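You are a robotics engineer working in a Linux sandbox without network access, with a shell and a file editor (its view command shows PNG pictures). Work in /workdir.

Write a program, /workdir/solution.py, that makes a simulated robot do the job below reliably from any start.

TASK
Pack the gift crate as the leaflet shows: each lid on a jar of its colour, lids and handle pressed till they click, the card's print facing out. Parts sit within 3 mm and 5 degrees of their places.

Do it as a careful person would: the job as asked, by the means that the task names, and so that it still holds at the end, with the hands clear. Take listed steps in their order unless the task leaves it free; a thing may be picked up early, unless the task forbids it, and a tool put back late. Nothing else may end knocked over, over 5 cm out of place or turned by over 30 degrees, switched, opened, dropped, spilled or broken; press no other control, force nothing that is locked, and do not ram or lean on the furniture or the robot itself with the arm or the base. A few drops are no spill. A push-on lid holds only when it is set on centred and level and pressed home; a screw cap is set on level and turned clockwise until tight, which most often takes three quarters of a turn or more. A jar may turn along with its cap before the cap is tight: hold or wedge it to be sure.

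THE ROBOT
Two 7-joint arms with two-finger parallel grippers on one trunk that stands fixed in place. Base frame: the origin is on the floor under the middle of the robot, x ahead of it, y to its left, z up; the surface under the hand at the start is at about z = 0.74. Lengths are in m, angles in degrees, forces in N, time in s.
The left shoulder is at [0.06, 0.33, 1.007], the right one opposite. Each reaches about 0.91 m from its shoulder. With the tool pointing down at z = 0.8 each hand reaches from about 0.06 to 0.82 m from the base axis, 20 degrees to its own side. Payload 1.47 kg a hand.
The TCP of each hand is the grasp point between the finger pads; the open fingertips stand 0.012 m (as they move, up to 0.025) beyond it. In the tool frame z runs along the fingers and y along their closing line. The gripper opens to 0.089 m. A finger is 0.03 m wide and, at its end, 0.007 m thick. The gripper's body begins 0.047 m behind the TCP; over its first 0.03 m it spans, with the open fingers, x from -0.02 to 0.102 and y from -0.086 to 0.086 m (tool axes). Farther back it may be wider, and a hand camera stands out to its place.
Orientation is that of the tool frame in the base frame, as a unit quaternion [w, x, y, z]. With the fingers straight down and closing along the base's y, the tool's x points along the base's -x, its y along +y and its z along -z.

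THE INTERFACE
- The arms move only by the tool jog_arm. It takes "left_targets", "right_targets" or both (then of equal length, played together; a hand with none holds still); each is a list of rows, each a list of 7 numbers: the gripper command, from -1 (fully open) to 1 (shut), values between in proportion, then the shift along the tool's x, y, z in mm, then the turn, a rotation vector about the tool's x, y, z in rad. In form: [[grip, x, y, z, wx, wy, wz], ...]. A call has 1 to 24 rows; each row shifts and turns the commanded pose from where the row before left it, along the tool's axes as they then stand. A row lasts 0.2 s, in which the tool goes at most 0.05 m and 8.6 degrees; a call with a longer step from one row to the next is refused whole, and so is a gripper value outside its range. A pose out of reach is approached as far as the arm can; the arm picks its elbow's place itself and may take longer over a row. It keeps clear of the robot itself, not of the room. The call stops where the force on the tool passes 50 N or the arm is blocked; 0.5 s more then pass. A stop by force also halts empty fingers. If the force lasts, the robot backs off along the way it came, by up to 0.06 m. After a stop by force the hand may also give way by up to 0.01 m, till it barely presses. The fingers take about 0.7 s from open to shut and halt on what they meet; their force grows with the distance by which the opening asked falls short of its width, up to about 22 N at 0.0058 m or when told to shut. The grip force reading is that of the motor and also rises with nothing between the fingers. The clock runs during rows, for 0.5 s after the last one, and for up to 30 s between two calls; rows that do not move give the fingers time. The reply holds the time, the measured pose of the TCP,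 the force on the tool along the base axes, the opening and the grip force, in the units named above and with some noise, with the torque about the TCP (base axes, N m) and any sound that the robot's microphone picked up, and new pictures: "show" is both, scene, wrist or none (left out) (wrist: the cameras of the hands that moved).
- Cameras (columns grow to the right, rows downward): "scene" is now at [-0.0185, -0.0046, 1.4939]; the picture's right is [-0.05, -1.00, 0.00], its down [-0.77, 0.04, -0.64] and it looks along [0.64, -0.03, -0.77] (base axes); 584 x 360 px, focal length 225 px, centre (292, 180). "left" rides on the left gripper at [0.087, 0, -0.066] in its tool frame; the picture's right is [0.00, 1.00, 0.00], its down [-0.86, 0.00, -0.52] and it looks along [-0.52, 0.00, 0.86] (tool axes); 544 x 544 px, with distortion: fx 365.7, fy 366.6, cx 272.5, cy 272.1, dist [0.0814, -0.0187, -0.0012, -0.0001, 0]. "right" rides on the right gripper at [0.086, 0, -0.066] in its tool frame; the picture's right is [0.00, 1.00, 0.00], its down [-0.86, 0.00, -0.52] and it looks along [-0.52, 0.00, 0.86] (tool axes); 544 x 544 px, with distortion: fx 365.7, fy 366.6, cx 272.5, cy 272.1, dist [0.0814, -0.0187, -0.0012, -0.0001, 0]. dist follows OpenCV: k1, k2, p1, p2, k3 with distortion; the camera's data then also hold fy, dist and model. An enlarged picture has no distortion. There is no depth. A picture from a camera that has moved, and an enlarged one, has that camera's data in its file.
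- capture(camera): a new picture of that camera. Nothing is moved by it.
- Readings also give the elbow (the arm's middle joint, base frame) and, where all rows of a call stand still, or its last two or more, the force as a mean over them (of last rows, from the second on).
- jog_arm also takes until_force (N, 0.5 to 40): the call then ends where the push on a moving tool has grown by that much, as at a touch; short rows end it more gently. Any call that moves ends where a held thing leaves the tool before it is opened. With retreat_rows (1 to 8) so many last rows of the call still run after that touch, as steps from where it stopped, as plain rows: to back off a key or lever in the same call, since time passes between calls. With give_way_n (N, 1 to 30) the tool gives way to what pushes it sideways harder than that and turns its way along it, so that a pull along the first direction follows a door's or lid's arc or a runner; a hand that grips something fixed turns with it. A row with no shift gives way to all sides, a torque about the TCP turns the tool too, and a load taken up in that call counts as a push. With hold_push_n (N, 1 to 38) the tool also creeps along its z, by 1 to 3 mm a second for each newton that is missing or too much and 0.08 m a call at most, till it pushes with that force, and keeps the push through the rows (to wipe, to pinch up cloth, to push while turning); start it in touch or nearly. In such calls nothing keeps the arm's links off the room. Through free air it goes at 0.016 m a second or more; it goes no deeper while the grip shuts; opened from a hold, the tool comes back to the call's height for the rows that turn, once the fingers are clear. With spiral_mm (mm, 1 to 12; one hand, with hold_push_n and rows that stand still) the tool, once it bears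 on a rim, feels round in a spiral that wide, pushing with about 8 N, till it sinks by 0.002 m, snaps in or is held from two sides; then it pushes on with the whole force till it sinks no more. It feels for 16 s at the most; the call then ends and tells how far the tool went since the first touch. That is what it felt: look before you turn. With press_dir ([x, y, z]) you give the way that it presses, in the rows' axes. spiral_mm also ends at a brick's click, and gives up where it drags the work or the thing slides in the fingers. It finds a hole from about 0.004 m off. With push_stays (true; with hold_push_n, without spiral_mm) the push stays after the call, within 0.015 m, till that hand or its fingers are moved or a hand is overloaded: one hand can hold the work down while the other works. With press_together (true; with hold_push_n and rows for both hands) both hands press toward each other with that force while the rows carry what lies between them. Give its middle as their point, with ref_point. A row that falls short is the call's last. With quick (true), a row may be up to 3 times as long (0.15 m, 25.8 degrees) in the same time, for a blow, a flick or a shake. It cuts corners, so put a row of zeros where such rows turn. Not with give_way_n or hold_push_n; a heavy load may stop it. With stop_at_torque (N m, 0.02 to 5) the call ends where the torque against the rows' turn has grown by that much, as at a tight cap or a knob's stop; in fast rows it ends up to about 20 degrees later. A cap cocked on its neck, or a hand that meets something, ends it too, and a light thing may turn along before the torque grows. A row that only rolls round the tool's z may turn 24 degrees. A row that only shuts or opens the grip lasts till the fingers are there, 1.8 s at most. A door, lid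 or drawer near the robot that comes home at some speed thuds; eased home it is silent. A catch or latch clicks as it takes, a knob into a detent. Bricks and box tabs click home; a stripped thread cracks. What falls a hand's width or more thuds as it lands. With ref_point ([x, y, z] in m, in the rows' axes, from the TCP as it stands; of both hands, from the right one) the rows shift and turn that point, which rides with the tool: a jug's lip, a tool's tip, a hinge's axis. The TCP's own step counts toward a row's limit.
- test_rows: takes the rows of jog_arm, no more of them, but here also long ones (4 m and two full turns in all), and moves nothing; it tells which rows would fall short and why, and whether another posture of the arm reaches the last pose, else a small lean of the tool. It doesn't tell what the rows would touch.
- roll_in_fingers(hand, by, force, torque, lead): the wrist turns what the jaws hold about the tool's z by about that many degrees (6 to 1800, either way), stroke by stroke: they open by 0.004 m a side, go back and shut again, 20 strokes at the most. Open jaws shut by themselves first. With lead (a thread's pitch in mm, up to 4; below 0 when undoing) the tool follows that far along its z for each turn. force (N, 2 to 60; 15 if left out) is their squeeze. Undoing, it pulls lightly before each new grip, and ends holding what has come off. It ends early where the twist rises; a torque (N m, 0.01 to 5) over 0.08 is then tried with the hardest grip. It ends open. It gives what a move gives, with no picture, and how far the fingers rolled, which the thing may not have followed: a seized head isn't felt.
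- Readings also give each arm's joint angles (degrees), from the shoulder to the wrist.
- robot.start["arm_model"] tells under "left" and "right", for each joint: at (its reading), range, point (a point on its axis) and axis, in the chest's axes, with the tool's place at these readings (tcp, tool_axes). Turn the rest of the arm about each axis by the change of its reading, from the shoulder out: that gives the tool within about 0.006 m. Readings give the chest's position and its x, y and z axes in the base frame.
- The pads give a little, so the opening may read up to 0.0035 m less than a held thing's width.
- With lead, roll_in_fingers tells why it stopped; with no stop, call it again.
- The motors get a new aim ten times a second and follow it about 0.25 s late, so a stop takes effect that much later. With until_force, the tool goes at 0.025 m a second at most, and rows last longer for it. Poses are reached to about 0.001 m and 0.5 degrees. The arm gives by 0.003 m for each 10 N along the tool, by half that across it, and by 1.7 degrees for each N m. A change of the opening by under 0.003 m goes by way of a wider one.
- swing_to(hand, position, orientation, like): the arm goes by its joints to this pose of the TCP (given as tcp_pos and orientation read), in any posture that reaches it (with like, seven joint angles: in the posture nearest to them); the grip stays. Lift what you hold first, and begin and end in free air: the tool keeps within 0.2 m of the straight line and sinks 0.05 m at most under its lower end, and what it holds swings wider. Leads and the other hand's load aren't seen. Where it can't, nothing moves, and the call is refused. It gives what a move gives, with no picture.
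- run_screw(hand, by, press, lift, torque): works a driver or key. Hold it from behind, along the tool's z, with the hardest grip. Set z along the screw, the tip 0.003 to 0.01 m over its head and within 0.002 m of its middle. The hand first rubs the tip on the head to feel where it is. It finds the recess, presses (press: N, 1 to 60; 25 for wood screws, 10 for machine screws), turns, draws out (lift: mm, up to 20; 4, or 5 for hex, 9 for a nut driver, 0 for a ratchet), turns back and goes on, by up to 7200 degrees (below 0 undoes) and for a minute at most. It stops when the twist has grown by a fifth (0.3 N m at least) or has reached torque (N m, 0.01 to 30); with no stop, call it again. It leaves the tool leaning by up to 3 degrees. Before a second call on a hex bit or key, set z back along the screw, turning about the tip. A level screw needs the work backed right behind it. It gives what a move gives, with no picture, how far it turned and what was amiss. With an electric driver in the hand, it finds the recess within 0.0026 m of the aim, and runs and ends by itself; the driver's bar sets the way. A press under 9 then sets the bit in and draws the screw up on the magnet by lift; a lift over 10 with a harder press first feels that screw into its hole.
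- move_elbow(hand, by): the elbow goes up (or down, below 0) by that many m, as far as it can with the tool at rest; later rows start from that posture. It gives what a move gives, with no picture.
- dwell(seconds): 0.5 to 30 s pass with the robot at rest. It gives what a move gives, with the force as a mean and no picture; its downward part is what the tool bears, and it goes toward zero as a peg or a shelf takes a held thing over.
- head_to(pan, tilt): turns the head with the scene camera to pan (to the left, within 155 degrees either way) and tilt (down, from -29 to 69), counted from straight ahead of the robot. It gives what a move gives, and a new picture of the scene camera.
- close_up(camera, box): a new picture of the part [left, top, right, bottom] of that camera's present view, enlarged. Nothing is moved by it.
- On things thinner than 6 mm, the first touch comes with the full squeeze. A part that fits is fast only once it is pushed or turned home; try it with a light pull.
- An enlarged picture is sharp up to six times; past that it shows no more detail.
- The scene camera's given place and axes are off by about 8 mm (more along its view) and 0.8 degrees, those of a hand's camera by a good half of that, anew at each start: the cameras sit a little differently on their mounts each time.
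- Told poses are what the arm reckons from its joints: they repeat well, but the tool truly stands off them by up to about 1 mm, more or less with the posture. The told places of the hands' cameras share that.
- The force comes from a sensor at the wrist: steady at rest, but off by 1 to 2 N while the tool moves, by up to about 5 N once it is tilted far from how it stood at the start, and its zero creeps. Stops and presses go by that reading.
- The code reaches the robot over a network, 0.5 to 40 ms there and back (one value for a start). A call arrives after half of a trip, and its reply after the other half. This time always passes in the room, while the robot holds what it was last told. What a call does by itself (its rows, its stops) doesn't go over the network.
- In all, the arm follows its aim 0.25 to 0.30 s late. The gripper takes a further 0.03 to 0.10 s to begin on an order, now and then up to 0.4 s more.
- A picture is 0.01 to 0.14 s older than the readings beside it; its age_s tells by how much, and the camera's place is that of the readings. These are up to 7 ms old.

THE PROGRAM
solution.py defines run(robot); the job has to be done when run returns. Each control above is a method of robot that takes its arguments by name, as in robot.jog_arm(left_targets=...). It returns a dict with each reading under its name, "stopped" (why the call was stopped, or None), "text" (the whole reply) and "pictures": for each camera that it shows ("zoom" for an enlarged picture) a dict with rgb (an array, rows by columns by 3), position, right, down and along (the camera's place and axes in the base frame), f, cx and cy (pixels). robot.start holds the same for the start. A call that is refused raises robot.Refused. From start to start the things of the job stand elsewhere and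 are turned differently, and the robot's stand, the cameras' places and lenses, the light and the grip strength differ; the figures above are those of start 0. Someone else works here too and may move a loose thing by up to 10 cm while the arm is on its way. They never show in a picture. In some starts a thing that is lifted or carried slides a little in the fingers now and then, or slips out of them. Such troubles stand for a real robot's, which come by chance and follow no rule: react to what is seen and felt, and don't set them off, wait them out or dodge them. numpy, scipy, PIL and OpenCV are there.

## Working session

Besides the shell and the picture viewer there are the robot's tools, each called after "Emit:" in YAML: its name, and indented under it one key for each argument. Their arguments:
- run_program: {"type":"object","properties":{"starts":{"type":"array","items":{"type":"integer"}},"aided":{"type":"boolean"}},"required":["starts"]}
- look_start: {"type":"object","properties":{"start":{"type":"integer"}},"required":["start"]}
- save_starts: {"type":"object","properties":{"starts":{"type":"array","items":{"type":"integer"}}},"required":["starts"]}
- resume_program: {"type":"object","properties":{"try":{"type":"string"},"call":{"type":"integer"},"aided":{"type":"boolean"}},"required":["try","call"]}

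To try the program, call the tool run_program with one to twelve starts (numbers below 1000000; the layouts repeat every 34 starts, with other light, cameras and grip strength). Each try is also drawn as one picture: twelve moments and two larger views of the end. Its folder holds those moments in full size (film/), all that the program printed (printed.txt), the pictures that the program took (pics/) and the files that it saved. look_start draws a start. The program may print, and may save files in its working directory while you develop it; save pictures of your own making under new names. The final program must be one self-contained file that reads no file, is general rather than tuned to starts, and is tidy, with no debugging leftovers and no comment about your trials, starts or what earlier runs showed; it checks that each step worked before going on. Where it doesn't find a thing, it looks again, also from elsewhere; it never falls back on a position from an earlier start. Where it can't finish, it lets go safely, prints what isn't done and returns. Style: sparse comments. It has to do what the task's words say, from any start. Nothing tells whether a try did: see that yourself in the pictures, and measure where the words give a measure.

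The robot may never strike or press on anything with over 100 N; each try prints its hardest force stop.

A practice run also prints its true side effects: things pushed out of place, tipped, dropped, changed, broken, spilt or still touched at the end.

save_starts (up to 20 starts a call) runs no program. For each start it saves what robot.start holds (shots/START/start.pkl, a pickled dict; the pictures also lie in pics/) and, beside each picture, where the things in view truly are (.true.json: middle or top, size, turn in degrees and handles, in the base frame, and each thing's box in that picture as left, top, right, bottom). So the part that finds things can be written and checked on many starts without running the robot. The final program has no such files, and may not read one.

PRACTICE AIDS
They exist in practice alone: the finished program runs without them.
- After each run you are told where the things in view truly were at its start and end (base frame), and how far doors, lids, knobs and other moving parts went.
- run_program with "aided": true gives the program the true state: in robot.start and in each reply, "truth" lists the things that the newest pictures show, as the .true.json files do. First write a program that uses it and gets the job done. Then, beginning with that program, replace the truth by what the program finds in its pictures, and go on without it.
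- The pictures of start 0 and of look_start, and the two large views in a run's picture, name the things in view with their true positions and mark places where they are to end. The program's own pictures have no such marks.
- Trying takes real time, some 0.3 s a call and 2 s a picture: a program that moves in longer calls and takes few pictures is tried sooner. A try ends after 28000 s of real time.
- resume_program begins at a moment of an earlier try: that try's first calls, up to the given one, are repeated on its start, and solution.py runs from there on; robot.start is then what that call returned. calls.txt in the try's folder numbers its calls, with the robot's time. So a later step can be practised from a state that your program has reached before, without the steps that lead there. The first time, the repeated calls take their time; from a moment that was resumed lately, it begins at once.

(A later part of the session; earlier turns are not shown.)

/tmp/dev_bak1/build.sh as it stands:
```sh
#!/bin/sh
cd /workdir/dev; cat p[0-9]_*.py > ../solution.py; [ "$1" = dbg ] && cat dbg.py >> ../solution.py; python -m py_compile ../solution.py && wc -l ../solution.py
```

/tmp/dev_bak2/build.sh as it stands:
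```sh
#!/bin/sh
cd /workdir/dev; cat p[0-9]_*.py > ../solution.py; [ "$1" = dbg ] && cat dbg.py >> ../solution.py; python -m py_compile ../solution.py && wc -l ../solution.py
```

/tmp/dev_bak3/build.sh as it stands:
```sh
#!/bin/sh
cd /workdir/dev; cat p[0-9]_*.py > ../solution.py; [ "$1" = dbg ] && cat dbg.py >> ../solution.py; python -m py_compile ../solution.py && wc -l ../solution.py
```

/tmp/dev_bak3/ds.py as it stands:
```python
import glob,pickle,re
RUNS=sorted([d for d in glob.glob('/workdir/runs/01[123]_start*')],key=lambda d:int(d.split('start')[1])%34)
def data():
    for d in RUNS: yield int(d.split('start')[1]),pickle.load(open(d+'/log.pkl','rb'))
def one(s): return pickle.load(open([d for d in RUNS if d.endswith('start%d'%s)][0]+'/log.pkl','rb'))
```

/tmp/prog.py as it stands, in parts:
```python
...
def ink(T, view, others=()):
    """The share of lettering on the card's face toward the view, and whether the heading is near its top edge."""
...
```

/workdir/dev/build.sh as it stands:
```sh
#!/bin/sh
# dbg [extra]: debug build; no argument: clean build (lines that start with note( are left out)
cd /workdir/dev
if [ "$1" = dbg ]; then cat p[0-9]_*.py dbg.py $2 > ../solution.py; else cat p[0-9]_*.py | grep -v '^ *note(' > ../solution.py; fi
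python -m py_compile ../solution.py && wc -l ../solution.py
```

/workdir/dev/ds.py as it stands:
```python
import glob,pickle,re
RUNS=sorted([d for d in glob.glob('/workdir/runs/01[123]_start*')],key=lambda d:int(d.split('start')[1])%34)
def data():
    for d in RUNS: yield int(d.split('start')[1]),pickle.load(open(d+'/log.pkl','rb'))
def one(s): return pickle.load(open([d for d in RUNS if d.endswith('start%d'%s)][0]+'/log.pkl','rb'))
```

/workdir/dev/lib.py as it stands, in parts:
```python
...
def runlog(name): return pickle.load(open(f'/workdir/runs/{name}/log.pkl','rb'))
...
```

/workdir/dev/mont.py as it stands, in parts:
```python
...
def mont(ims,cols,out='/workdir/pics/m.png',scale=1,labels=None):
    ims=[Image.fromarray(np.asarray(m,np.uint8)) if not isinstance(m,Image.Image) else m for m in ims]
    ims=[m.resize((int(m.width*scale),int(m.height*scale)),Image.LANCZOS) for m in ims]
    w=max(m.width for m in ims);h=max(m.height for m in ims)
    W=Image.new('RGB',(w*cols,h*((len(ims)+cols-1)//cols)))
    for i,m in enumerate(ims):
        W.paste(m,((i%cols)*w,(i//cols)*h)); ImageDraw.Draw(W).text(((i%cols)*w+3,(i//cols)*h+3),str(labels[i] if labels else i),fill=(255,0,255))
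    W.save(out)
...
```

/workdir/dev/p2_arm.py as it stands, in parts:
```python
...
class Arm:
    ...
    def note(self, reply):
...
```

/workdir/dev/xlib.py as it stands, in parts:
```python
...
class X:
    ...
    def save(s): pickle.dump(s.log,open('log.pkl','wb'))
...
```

Emit:
run_program:
  starts: [2,3,5,6]
  aided: true

```text
start 2: the program ran to its end; ended at 532 s after 350 calls; force stops 0; side effects: none; picture: runs/020_start2/film.png
truly, at the start (base frame, m): gift crate middle [0.628, -0.095, 0.764], turned -87.0 degrees; long divider middle [0.791, 0.177, 0.766], turned -91.0 degrees; short divider middle [0.717, 0.178, 0.766], turned -1.0 degrees; short divider middle [0.754, 0.178, 0.766], turned -1.0 degrees; chilli jar middle [0.37, 0.226, 0.782], turned -131.0 degrees; chilli jar middle [0.448, 0.051, 0.782], turned -132.0 degrees; celery jar middle [0.576, 0.261, 0.786], turned -91.0 degrees; celery jar middle [0.764, -0.022, 0.782], turned 123.0 degrees; cheese jar middle [0.579, 0.173, 0.786], turned 105.0 degrees; cheese jar middle [0.842, 0.233, 0.782], turned 7.0 degrees; gift card middle [0.782, -0.354, 0.774], turned -90.0 degrees; red lid middle [0.615, -0.568, 0.746], turned 97.0 degrees; red lid middle [0.736, -0.379, 0.75], turned 164.0 degrees; green lid middle [0.432, -0.103, 0.746], turned 17.0 degrees; green lid middle [0.491, -0.463, 0.746], turned 79.0 degrees; yellow lid middle [0.462, -0.225, 0.746], turned 104.0 degrees
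truly, at the end (base frame, m): gift crate middle [0.628, -0.094, 0.764], turned -87.0 degrees; long divider middle [0.733, 0.085, 0.766], turned -101.0 degrees; short divider middle [0.72, 0.18, 0.766], turned -1.0 degrees; short divider middle [0.671, -0.031, 0.79], turned -41.0 degrees; chilli jar middle [0.359, 0.167, 0.766], turned 166.0 degrees; chilli jar middle [0.448, 0.051, 0.782], turned -132.0 degrees; celery jar middle [0.58, 0.261, 0.786], turned -91.0 degrees; celery jar middle [0.772, -0.031, 0.766], turned 41.0 degrees; cheese jar middle [0.584, 0.173, 0.786], turned 105.0 degrees; cheese jar middle [0.917, 0.263, 0.766], turned -67.0 degrees; gift card middle [0.746, -0.347, 0.756], turned -89.0 degrees; red lid middle [0.626, -0.445, 0.75], turned -109.0 degrees; red lid middle [0.737, -0.379, 0.75], turned 164.0 degrees; green lid middle [0.432, -0.103, 0.746], turned 17.0 degrees; green lid middle [0.491, -0.463, 0.746], turned 79.0 degrees; yellow lid middle [0.543, -0.234, 0.746], turned -151.0 degrees
[75|14] DROP red jar [0.374 0.225 0.79 ] ('chilli jar', [0.359, 0.167, 0.766], 90)
[104|18] DROP yellow lid [ 0.586 -0.184  0.859] ('yellow lid', [0.544, -0.24, 0.753], 164)
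[133|22] DROP green jar [ 0.766 -0.024  0.79 ] ('celery jar', [0.772, -0.031, 0.766], 90)
[162|26] DROP yellow lid [ 0.586 -0.336  0.794] ('yellow lid', [0.544, -0.24, 0.753], 164)
[185|28]     jog_arm t=299.9 None thud
[194|30] DROP yellow jar [0.842 0.232 0.86 ] ('cheese jar', [0.917, 0.263, 0.766], 90)
[218|32]     jog_arm t=347.8 None thud
[227|34] DROP red lid [ 0.625 -0.444  0.9  ] ('red lid', [0.625, -0.445, 0.75], 180)
[256|37] DROP long divider [0.754 0.109 0.86 ] ('long divider', [0.729, 0.085, 0.772], 51)
[283|40] DROP short divider [ 0.687 -0.016  0.86 ] ('short divider', [0.671, -0.031, 0.79], 90)
[305|41]     jog_arm t=473.3 None thud
[314|43] DROP card [ 0.777 -0.353  0.861] ('gift card', [0.744, -0.35, 0.757], 89)
[333|44]     jog_arm t=513.8 None thud
[342|46] DROP handle [ 0.653 -0.39   0.86 ] None
[349|46] Not packed: long divider, short divider, short divider, red jar, red jar, green jar, green jar, yellow jar, yellow jar, red lid, red lid, green lid, green lid, yellow lid, yellow lid, handle, card.
[350|46] FINAL 16 worst 488.6 15 out
[350|46] calls 350 cpu 42

start 3: the program ran to its end; ended at 416 s after 275 calls; force stops 0; side effects: none; picture: runs/020_start3/film.png
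truly, at the start (base frame, m): gift crate middle [0.585, -0.047, 0.764], turned -85.0 degrees; long divider middle [0.731, 0.233, 0.766], turned -89.0 degrees; short divider middle [0.657, 0.232, 0.766], turned 1.0 degrees; short divider middle [0.694, 0.232, 0.766], turned 1.0 degrees; chilli jar middle [0.373, 0.11, 0.782], turned -18.0 degrees; chilli jar middle [0.516, 0.15, 0.786], turned -9.0 degrees; celery jar middle [0.514, 0.31, 0.786], turned -89.0 degrees; celery jar middle [0.598, 0.151, 0.786], turned 111.0 degrees; cheese jar middle [0.597, 0.27, 0.786], turned 88.0 degrees; cheese jar middle [0.515, 0.23, 0.786], turned -49.0 degrees; gift card middle [0.732, -0.304, 0.774], turned -90.0 degrees; red lid middle [0.42, -0.171, 0.746], turned 82.0 degrees; red lid middle [0.728, -0.123, 0.746], turned 75.0 degrees; green lid middle [0.425, 0.028, 0.746], turned -169.0 degrees; green lid middle [0.618, -0.245, 0.75], turned 2.0 degrees; yellow lid middle [0.382, -0.263, 0.746], turned -143.0 degrees
truly, at the end (base frame, m): gift crate middle [0.586, -0.047, 0.764], turned -85.0 degrees; long divider middle [0.767, 0.233, 0.75], turned -90.0 degrees; short divider middle [0.657, 0.232, 0.766], turned 1.0 degrees; short divider middle [0.694, 0.232, 0.766], turned 1.0 degrees; chilli jar middle [0.385, 0.146, 0.766], turned -128.0 degrees; chilli jar middle [0.516, 0.15, 0.786], turned -9.0 degrees; celery jar middle [0.514, 0.31, 0.786], turned -89.0 degrees; celery jar middle [0.6, 0.141, 0.786], turned 109.0 degrees; cheese jar middle [0.597, 0.27, 0.786], turned 88.0 degrees; cheese jar middle [0.515, 0.229, 0.786], turned -46.0 degrees; gift card middle [0.732, -0.302, 0.774], turned -90.0 degrees; red lid middle [0.42, -0.17, 0.746], turned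 82.0 degrees; red lid middle [0.728, -0.123, 0.746], turned 75.0 degrees; green lid middle [0.425, 0.028, 0.746], turned -177.0 degrees; green lid middle [0.624, -0.192, 0.754], turned 7.0 degrees; yellow lid middle [0.382, -0.263, 0.746], turned -143.0 degrees
[75|14] DROP red jar [0.494 0.065 0.86 ] ('chilli jar', [0.516, 0.15, 0.786], 0)
[95|16]     jog_arm t=158.4 None thud
[104|18] DROP green lid [ 0.62  -0.206  0.86 ] ('green lid', [0.624, -0.192, 0.754], 17)
[136|22] DROP green jar [0.598 0.151 0.793] ('celery jar', [0.6, 0.141, 0.786], 0)
[162|24]     jog_arm t=254.9 None thud
[171|26] DROP red lid [ 0.419 -0.171  0.86 ] ('red lid', [0.42, -0.17, 0.746], 0)
[200|30] DROP yellow jar [0.515 0.229 0.793] ('cheese jar', [0.515, 0.229, 0.786], 0)
[234|34] DROP green lid [0.425 0.028 0.79 ] ('green lid', [0.425, 0.028, 0.746], 0)
[247|35] trouble the long divider slipped out of the fingers
[248|35]   SLIP 385.4 taken at (381.6, [0.7308, 0.2209, 0.7949]) now [0.731, 0.2205, 0.9093] in ['run', '_work', 'fetch', 'travel']
[248|35] trouble the left arm stopped on its way: stopped in row 1 (left hand): the held thing left the tool; the commanded pose is now the measured one
[266|36] trouble the card slipped out of the fingers
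[267|36]   SLIP 410.9 taken at (408.7, [0.7318, -0.3041, 0.8184]) now [0.7328, -0.3043, 0.8433] in ['run', '_work', 'fetch', 'travel']
[267|36] trouble the right arm stopped on its way: stopped in row 2 (right hand): the held thing left the tool; the commanded pose is now the measured one
[274|36] Not packed: long divider, short divider, short divider, red jar, red jar, green jar, green jar, yellow jar, yellow jar, red lid, red lid, green lid, green lid, yellow lid, yellow lid, handle, card.
[275|36] FINAL 16 worst 378.9 15 out
[275|36] calls 275 cpu 45

start 5: the program ran to its end; ended at 530 s after 347 calls; force stops 0; side effects: none; picture: runs/020_start5/film.png
truly, at the start (base frame, m): gift crate middle [0.524, -0.045, 0.764], turned -176.0 degrees; long divider middle [0.778, 0.27, 0.766], turned -90.0 degrees; short divider middle [0.704, 0.27, 0.766], turned 0.0 degrees; short divider middle [0.741, 0.27, 0.766], turned 0.0 degrees; chilli jar middle [0.382, 0.23, 0.782], turned -126.0 degrees; chilli jar middle [0.735, -0.013, 0.782], turned -87.0 degrees; celery jar middle [0.468, 0.239, 0.782], turned 81.0 degrees; celery jar middle [0.867, 0.302, 0.782], turned 27.0 degrees; cheese jar middle [0.576, 0.357, 0.786], turned 146.0 degrees; cheese jar middle [0.646, 0.216, 0.786], turned 153.0 degrees; gift card middle [0.782, -0.254, 0.774], turned -90.0 degrees; red lid middle [0.718, -0.447, 0.746], turned -65.0 degrees; red lid middle [0.732, -0.094, 0.746], turned 70.0 degrees; green lid middle [0.644, -0.212, 0.75], turned -90.0 degrees; green lid middle [0.437, -0.222, 0.746], turned -79.0 degrees; yellow lid middle [0.604, -0.477, 0.746], turned -104.0 degrees
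truly, at the end (base frame, m): gift crate middle [0.524, -0.045, 0.764], turned -176.0 degrees; long divider middle [0.78, 0.272, 0.766], turned -90.0 degrees; short divider middle [0.706, 0.27, 0.766], turned 0.0 degrees; short divider middle [0.702, 0.178, 0.776], turned 2.0 degrees; chilli jar middle [0.581, 0.076, 0.766], turned -59.0 degrees; chilli jar middle [0.735, -0.013, 0.782], turned -87.0 degrees; celery jar middle [0.454, 0.198, 0.766], turned 28.0 degrees; celery jar middle [0.914, 0.24, 0.782], turned 27.0 degrees; cheese jar middle [0.577, 0.357, 0.786], turned 146.0 degrees; cheese jar middle [0.647, 0.216, 0.786], turned 153.0 degrees; gift card middle [0.624, -0.095, 0.816], turned -140.0 degrees; red lid middle [0.738, -0.454, 0.746], turned -64.0 degrees; red lid middle [0.732, -0.094, 0.746], turned 70.0 degrees; green lid middle [0.646, -0.212, 0.75], turned -90.0 degrees; green lid middle [0.437, -0.222, 0.746], turned -79.0 degrees; yellow lid middle [0.605, -0.475, 0.746], turned -103.0 degrees
[65|12] trouble the fingers did not close on the green jar
[97|16] DROP yellow lid [ 0.605 -0.476  0.789] ('yellow lid', [0.605, -0.475, 0.746], 0)
[119|18]     jog_arm t=200.6 None thud
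[128|20] DROP red jar [0.498 0.061 0.86 ] ('chilli jar', [0.581, 0.076, 0.766], 90)
[151|22]     jog_arm t=246.9 None thud
[160|24] DROP yellow lid [ 0.553 -0.259  0.86 ] ('green lid', [0.644, -0.212, 0.75], 0)
[187|26]     jog_arm t=292.6 None thud
[196|28] DROP green jar [0.483 0.159 0.86 ] ('celery jar', [0.454, 0.198, 0.766], 90)
[225|32] DROP red lid [ 0.717 -0.445  0.789] ('red lid', [0.738, -0.454, 0.746], 0)
[258|35] DROP long divider [0.78  0.271 0.796] ('long divider', [0.779, 0.272, 0.766], 0)
[274|36]     jog_arm t=429.3 None thud
[283|38] DROP short divider [0.701 0.201 0.86 ] ('short divider', [0.702, 0.178, 0.776], 4)
[314|41] DROP card [ 0.625 -0.095  0.859] ('gift card', [0.624, -0.095, 0.816], 0)
[330|42]     jog_arm t=511.9 None thud
[339|44] DROP handle [ 0.66  -0.378  0.861] None
[346|44] Not packed: long divider, short divider, short divider, red jar, red jar, green jar, green jar, yellow jar, yellow jar, red lid, red lid, green lid, green lid, yellow lid, yellow lid, handle, card.
[347|44] FINAL 16 worst 468.6 15 out
[347|44] calls 347 cpu 43

start 6: the program ran to its end; ended at 535 s after 356 calls; force stops 0; side effects: none; picture: runs/020_start6/film.png
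truly, at the start (base frame, m): gift crate middle [0.59, -0.06, 0.764], turned -90.0 degrees; long divider middle [0.728, 0.22, 0.766], turned -90.0 degrees; short divider middle [0.654, 0.22, 0.766], turned 0.0 degrees; short divider middle [0.691, 0.22, 0.766], turned 0.0 degrees; chilli jar middle [0.806, 0.276, 0.782], turned -110.0 degrees; chilli jar middle [0.402, 0.158, 0.782], turned -117.0 degrees; celery jar middle [0.391, 0.281, 0.782], turned 73.0 degrees; celery jar middle [0.727, -0.006, 0.782], turned 156.0 degrees; cheese jar middle [0.594, 0.3, 0.786], turned 30.0 degrees; cheese jar middle [0.415, 0.041, 0.782], turned -78.0 degrees; gift card middle [0.732, -0.304, 0.774], turned -90.0 degrees; red lid middle [0.393, -0.31, 0.746], turned -178.0 degrees; red lid middle [0.678, -0.326, 0.75], turned -59.0 degrees; green lid middle [0.811, -0.314, 0.746], turned 173.0 degrees; green lid middle [0.56, -0.343, 0.75], turned 35.0 degrees; yellow lid middle [0.42, -0.208, 0.746], turned -172.0 degrees
truly, at the end (base frame, m): gift crate middle [0.591, -0.06, 0.764], turned -90.0 degrees; long divider middle [0.74, 0.226, 0.76], turned -69.0 degrees; short divider middle [0.626, 0.136, 0.752], turned 90.0 degrees; short divider middle [0.691, 0.263, 0.766], turned 9.0 degrees; chilli jar middle [0.701, 0.137, 0.776], turned -8.0 degrees; chilli jar middle [0.402, 0.158, 0.782], turned -117.0 degrees; celery jar middle [0.391, 0.281, 0.782], turned 73.0 degrees; celery jar middle [0.727, -0.006, 0.782], turned 156.0 degrees; cheese jar middle [0.541, 0.303, 0.769], turned 93.0 degrees; cheese jar middle [0.49, -0.001, 0.787], turned -87.0 degrees; gift card middle [0.732, -0.302, 0.774], turned -90.0 degrees; red lid middle [0.393, -0.31, 0.746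], turned -178.0 degrees; red lid middle [0.679, -0.326, 0.75], turned -63.0 degrees; green lid middle [0.811, -0.314, 0.746], turned 173.0 degrees; green lid middle [0.56, -0.343, 0.75], turned 35.0 degrees; yellow lid middle [0.419, -0.208, 0.746], turned -175.0 degrees
[71|12]     jog_arm t=122.4 None thud
[80|14] DROP yellow jar [0.449 0.014 0.86 ] ('cheese jar', [0.49, -0.001, 0.787], 45)
[103|16]     jog_arm t=164.3 None thud
[112|18] DROP red lid [ 0.678 -0.326  0.86 ] ('red lid', [0.679, -0.326, 0.75], 0)
[148|22] DROP yellow jar [0.597 0.301 0.793] ('cheese jar', [0.54, 0.303, 0.769], 91)
[180|26] DROP yellow lid [ 0.417 -0.207  0.791] ('yellow lid', [0.419, -0.208, 0.746], 0)
[199|28]     jog_arm t=304.4 None thud
[208|30] DROP red jar [0.695 0.107 0.86 ] ('chilli jar', [0.701, 0.138, 0.776], 79)
[229|32]     jog_arm t=350.5 None thud
[238|34] DROP yellow lid [ 0.71  -0.139  0.859] ('red lid', [0.679, -0.326, 0.75], 0)
[265|37] DROP long divider [0.729 0.22  0.795] ('long divider', [0.74, 0.226, 0.76], 91)
[281|38]     jog_arm t=432.9 None thud
[290|40] DROP short divider [0.643 0.138 0.86 ] ('short divider', [0.626, 0.136, 0.752], 89)
[321|43] DROP card [ 0.73  -0.302  0.795] ('gift card', [0.732, -0.302, 0.774], 0)
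[348|46] DROP handle [ 0.6   -0.213  0.86 ] None
[355|46] Not packed: long divider, short divider, short divider, red jar, red jar, green jar, green jar, yellow jar, yellow jar, red lid, red lid, green lid, green lid, yellow lid, yellow lid, handle, card.
[356|46] FINAL 16 worst 428.0 15 out
[356|46] calls 356 cpu 45
```

```bash
cd /workdir/dev; cat > x1.py <<'E'
from lib import *
ims=[];lab=[]
for n in sys.argv[1:]:
    L=runlog(n)
    for i,e in enumerate(L):
        if e['tag']=='drop' and L[i-1]['tag']!='drop':
            ims.append(cv2.resize(e['pic']['rgb'],(400,400),interpolation=cv2.INTER_AREA));lab.append(f"{n} {i} {e['dropped'][:2]}")
mont(ims,5,labels=lab)
E
python x1.py 020_start2 020_start6
```

```text
(no output)
```

View /workdir/pics/m.png

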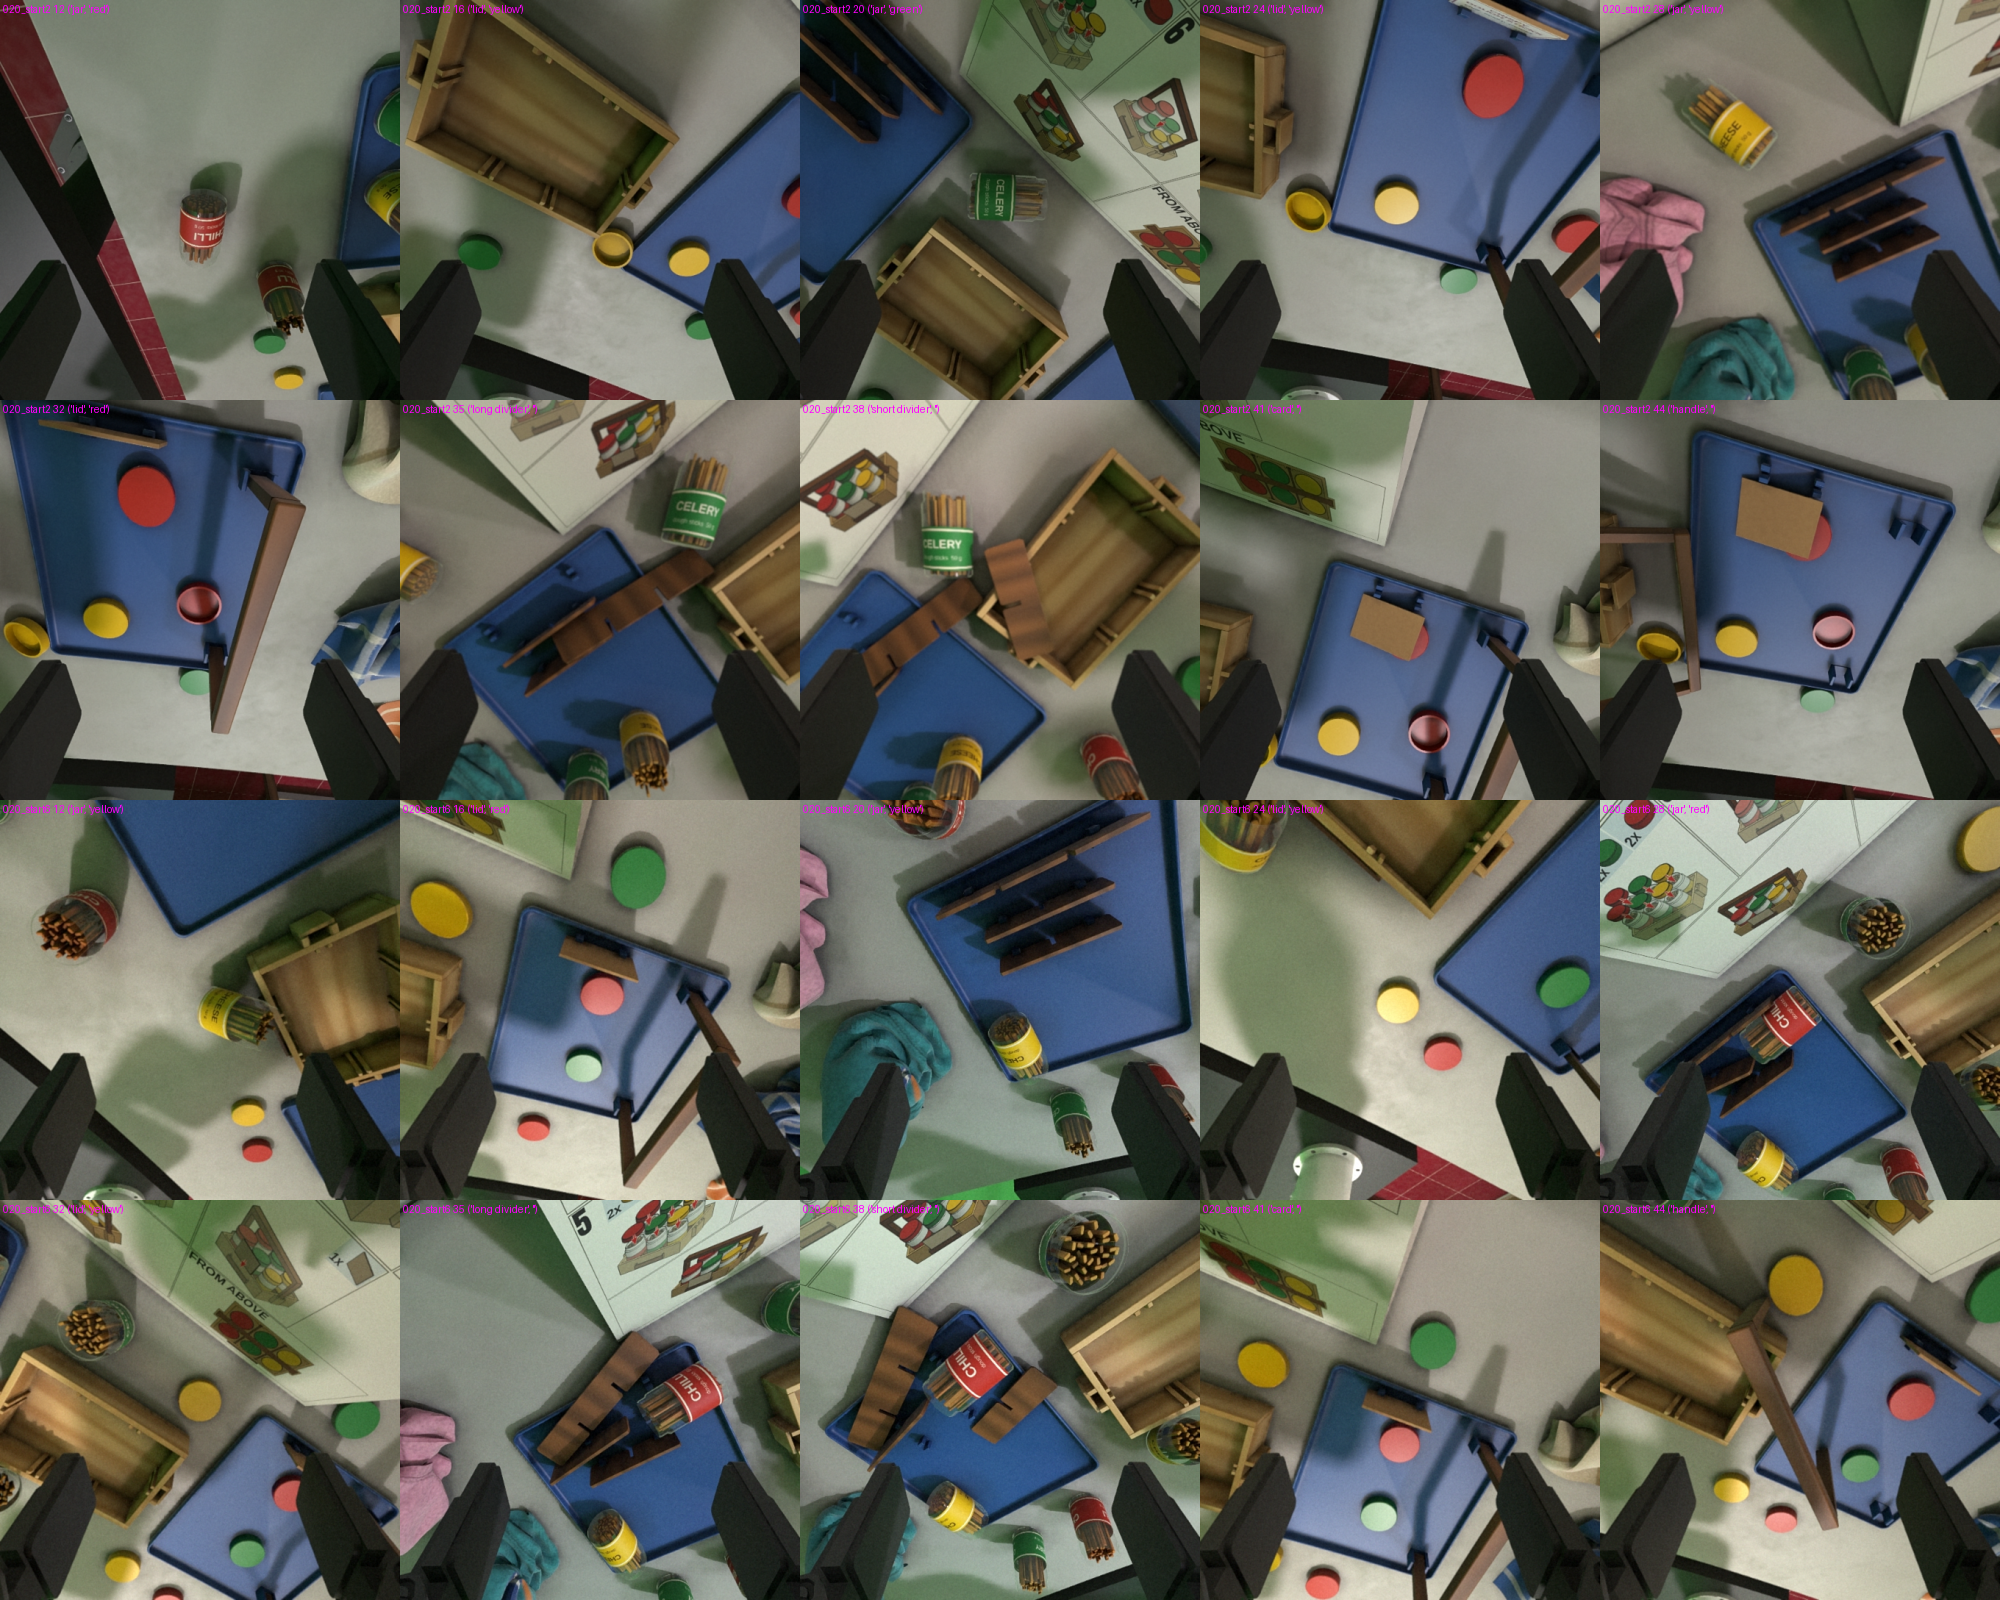

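```bash
cd /workdir/dev
python x1.py 020_start3 020_start5; python -c "
from PIL import Image
im=Image.open('/workdir/pics/m.png');im.resize((1600,1280),Image.LANCZOS).save('/workdir/pics/m.png')"
```

```text
(no output)
```

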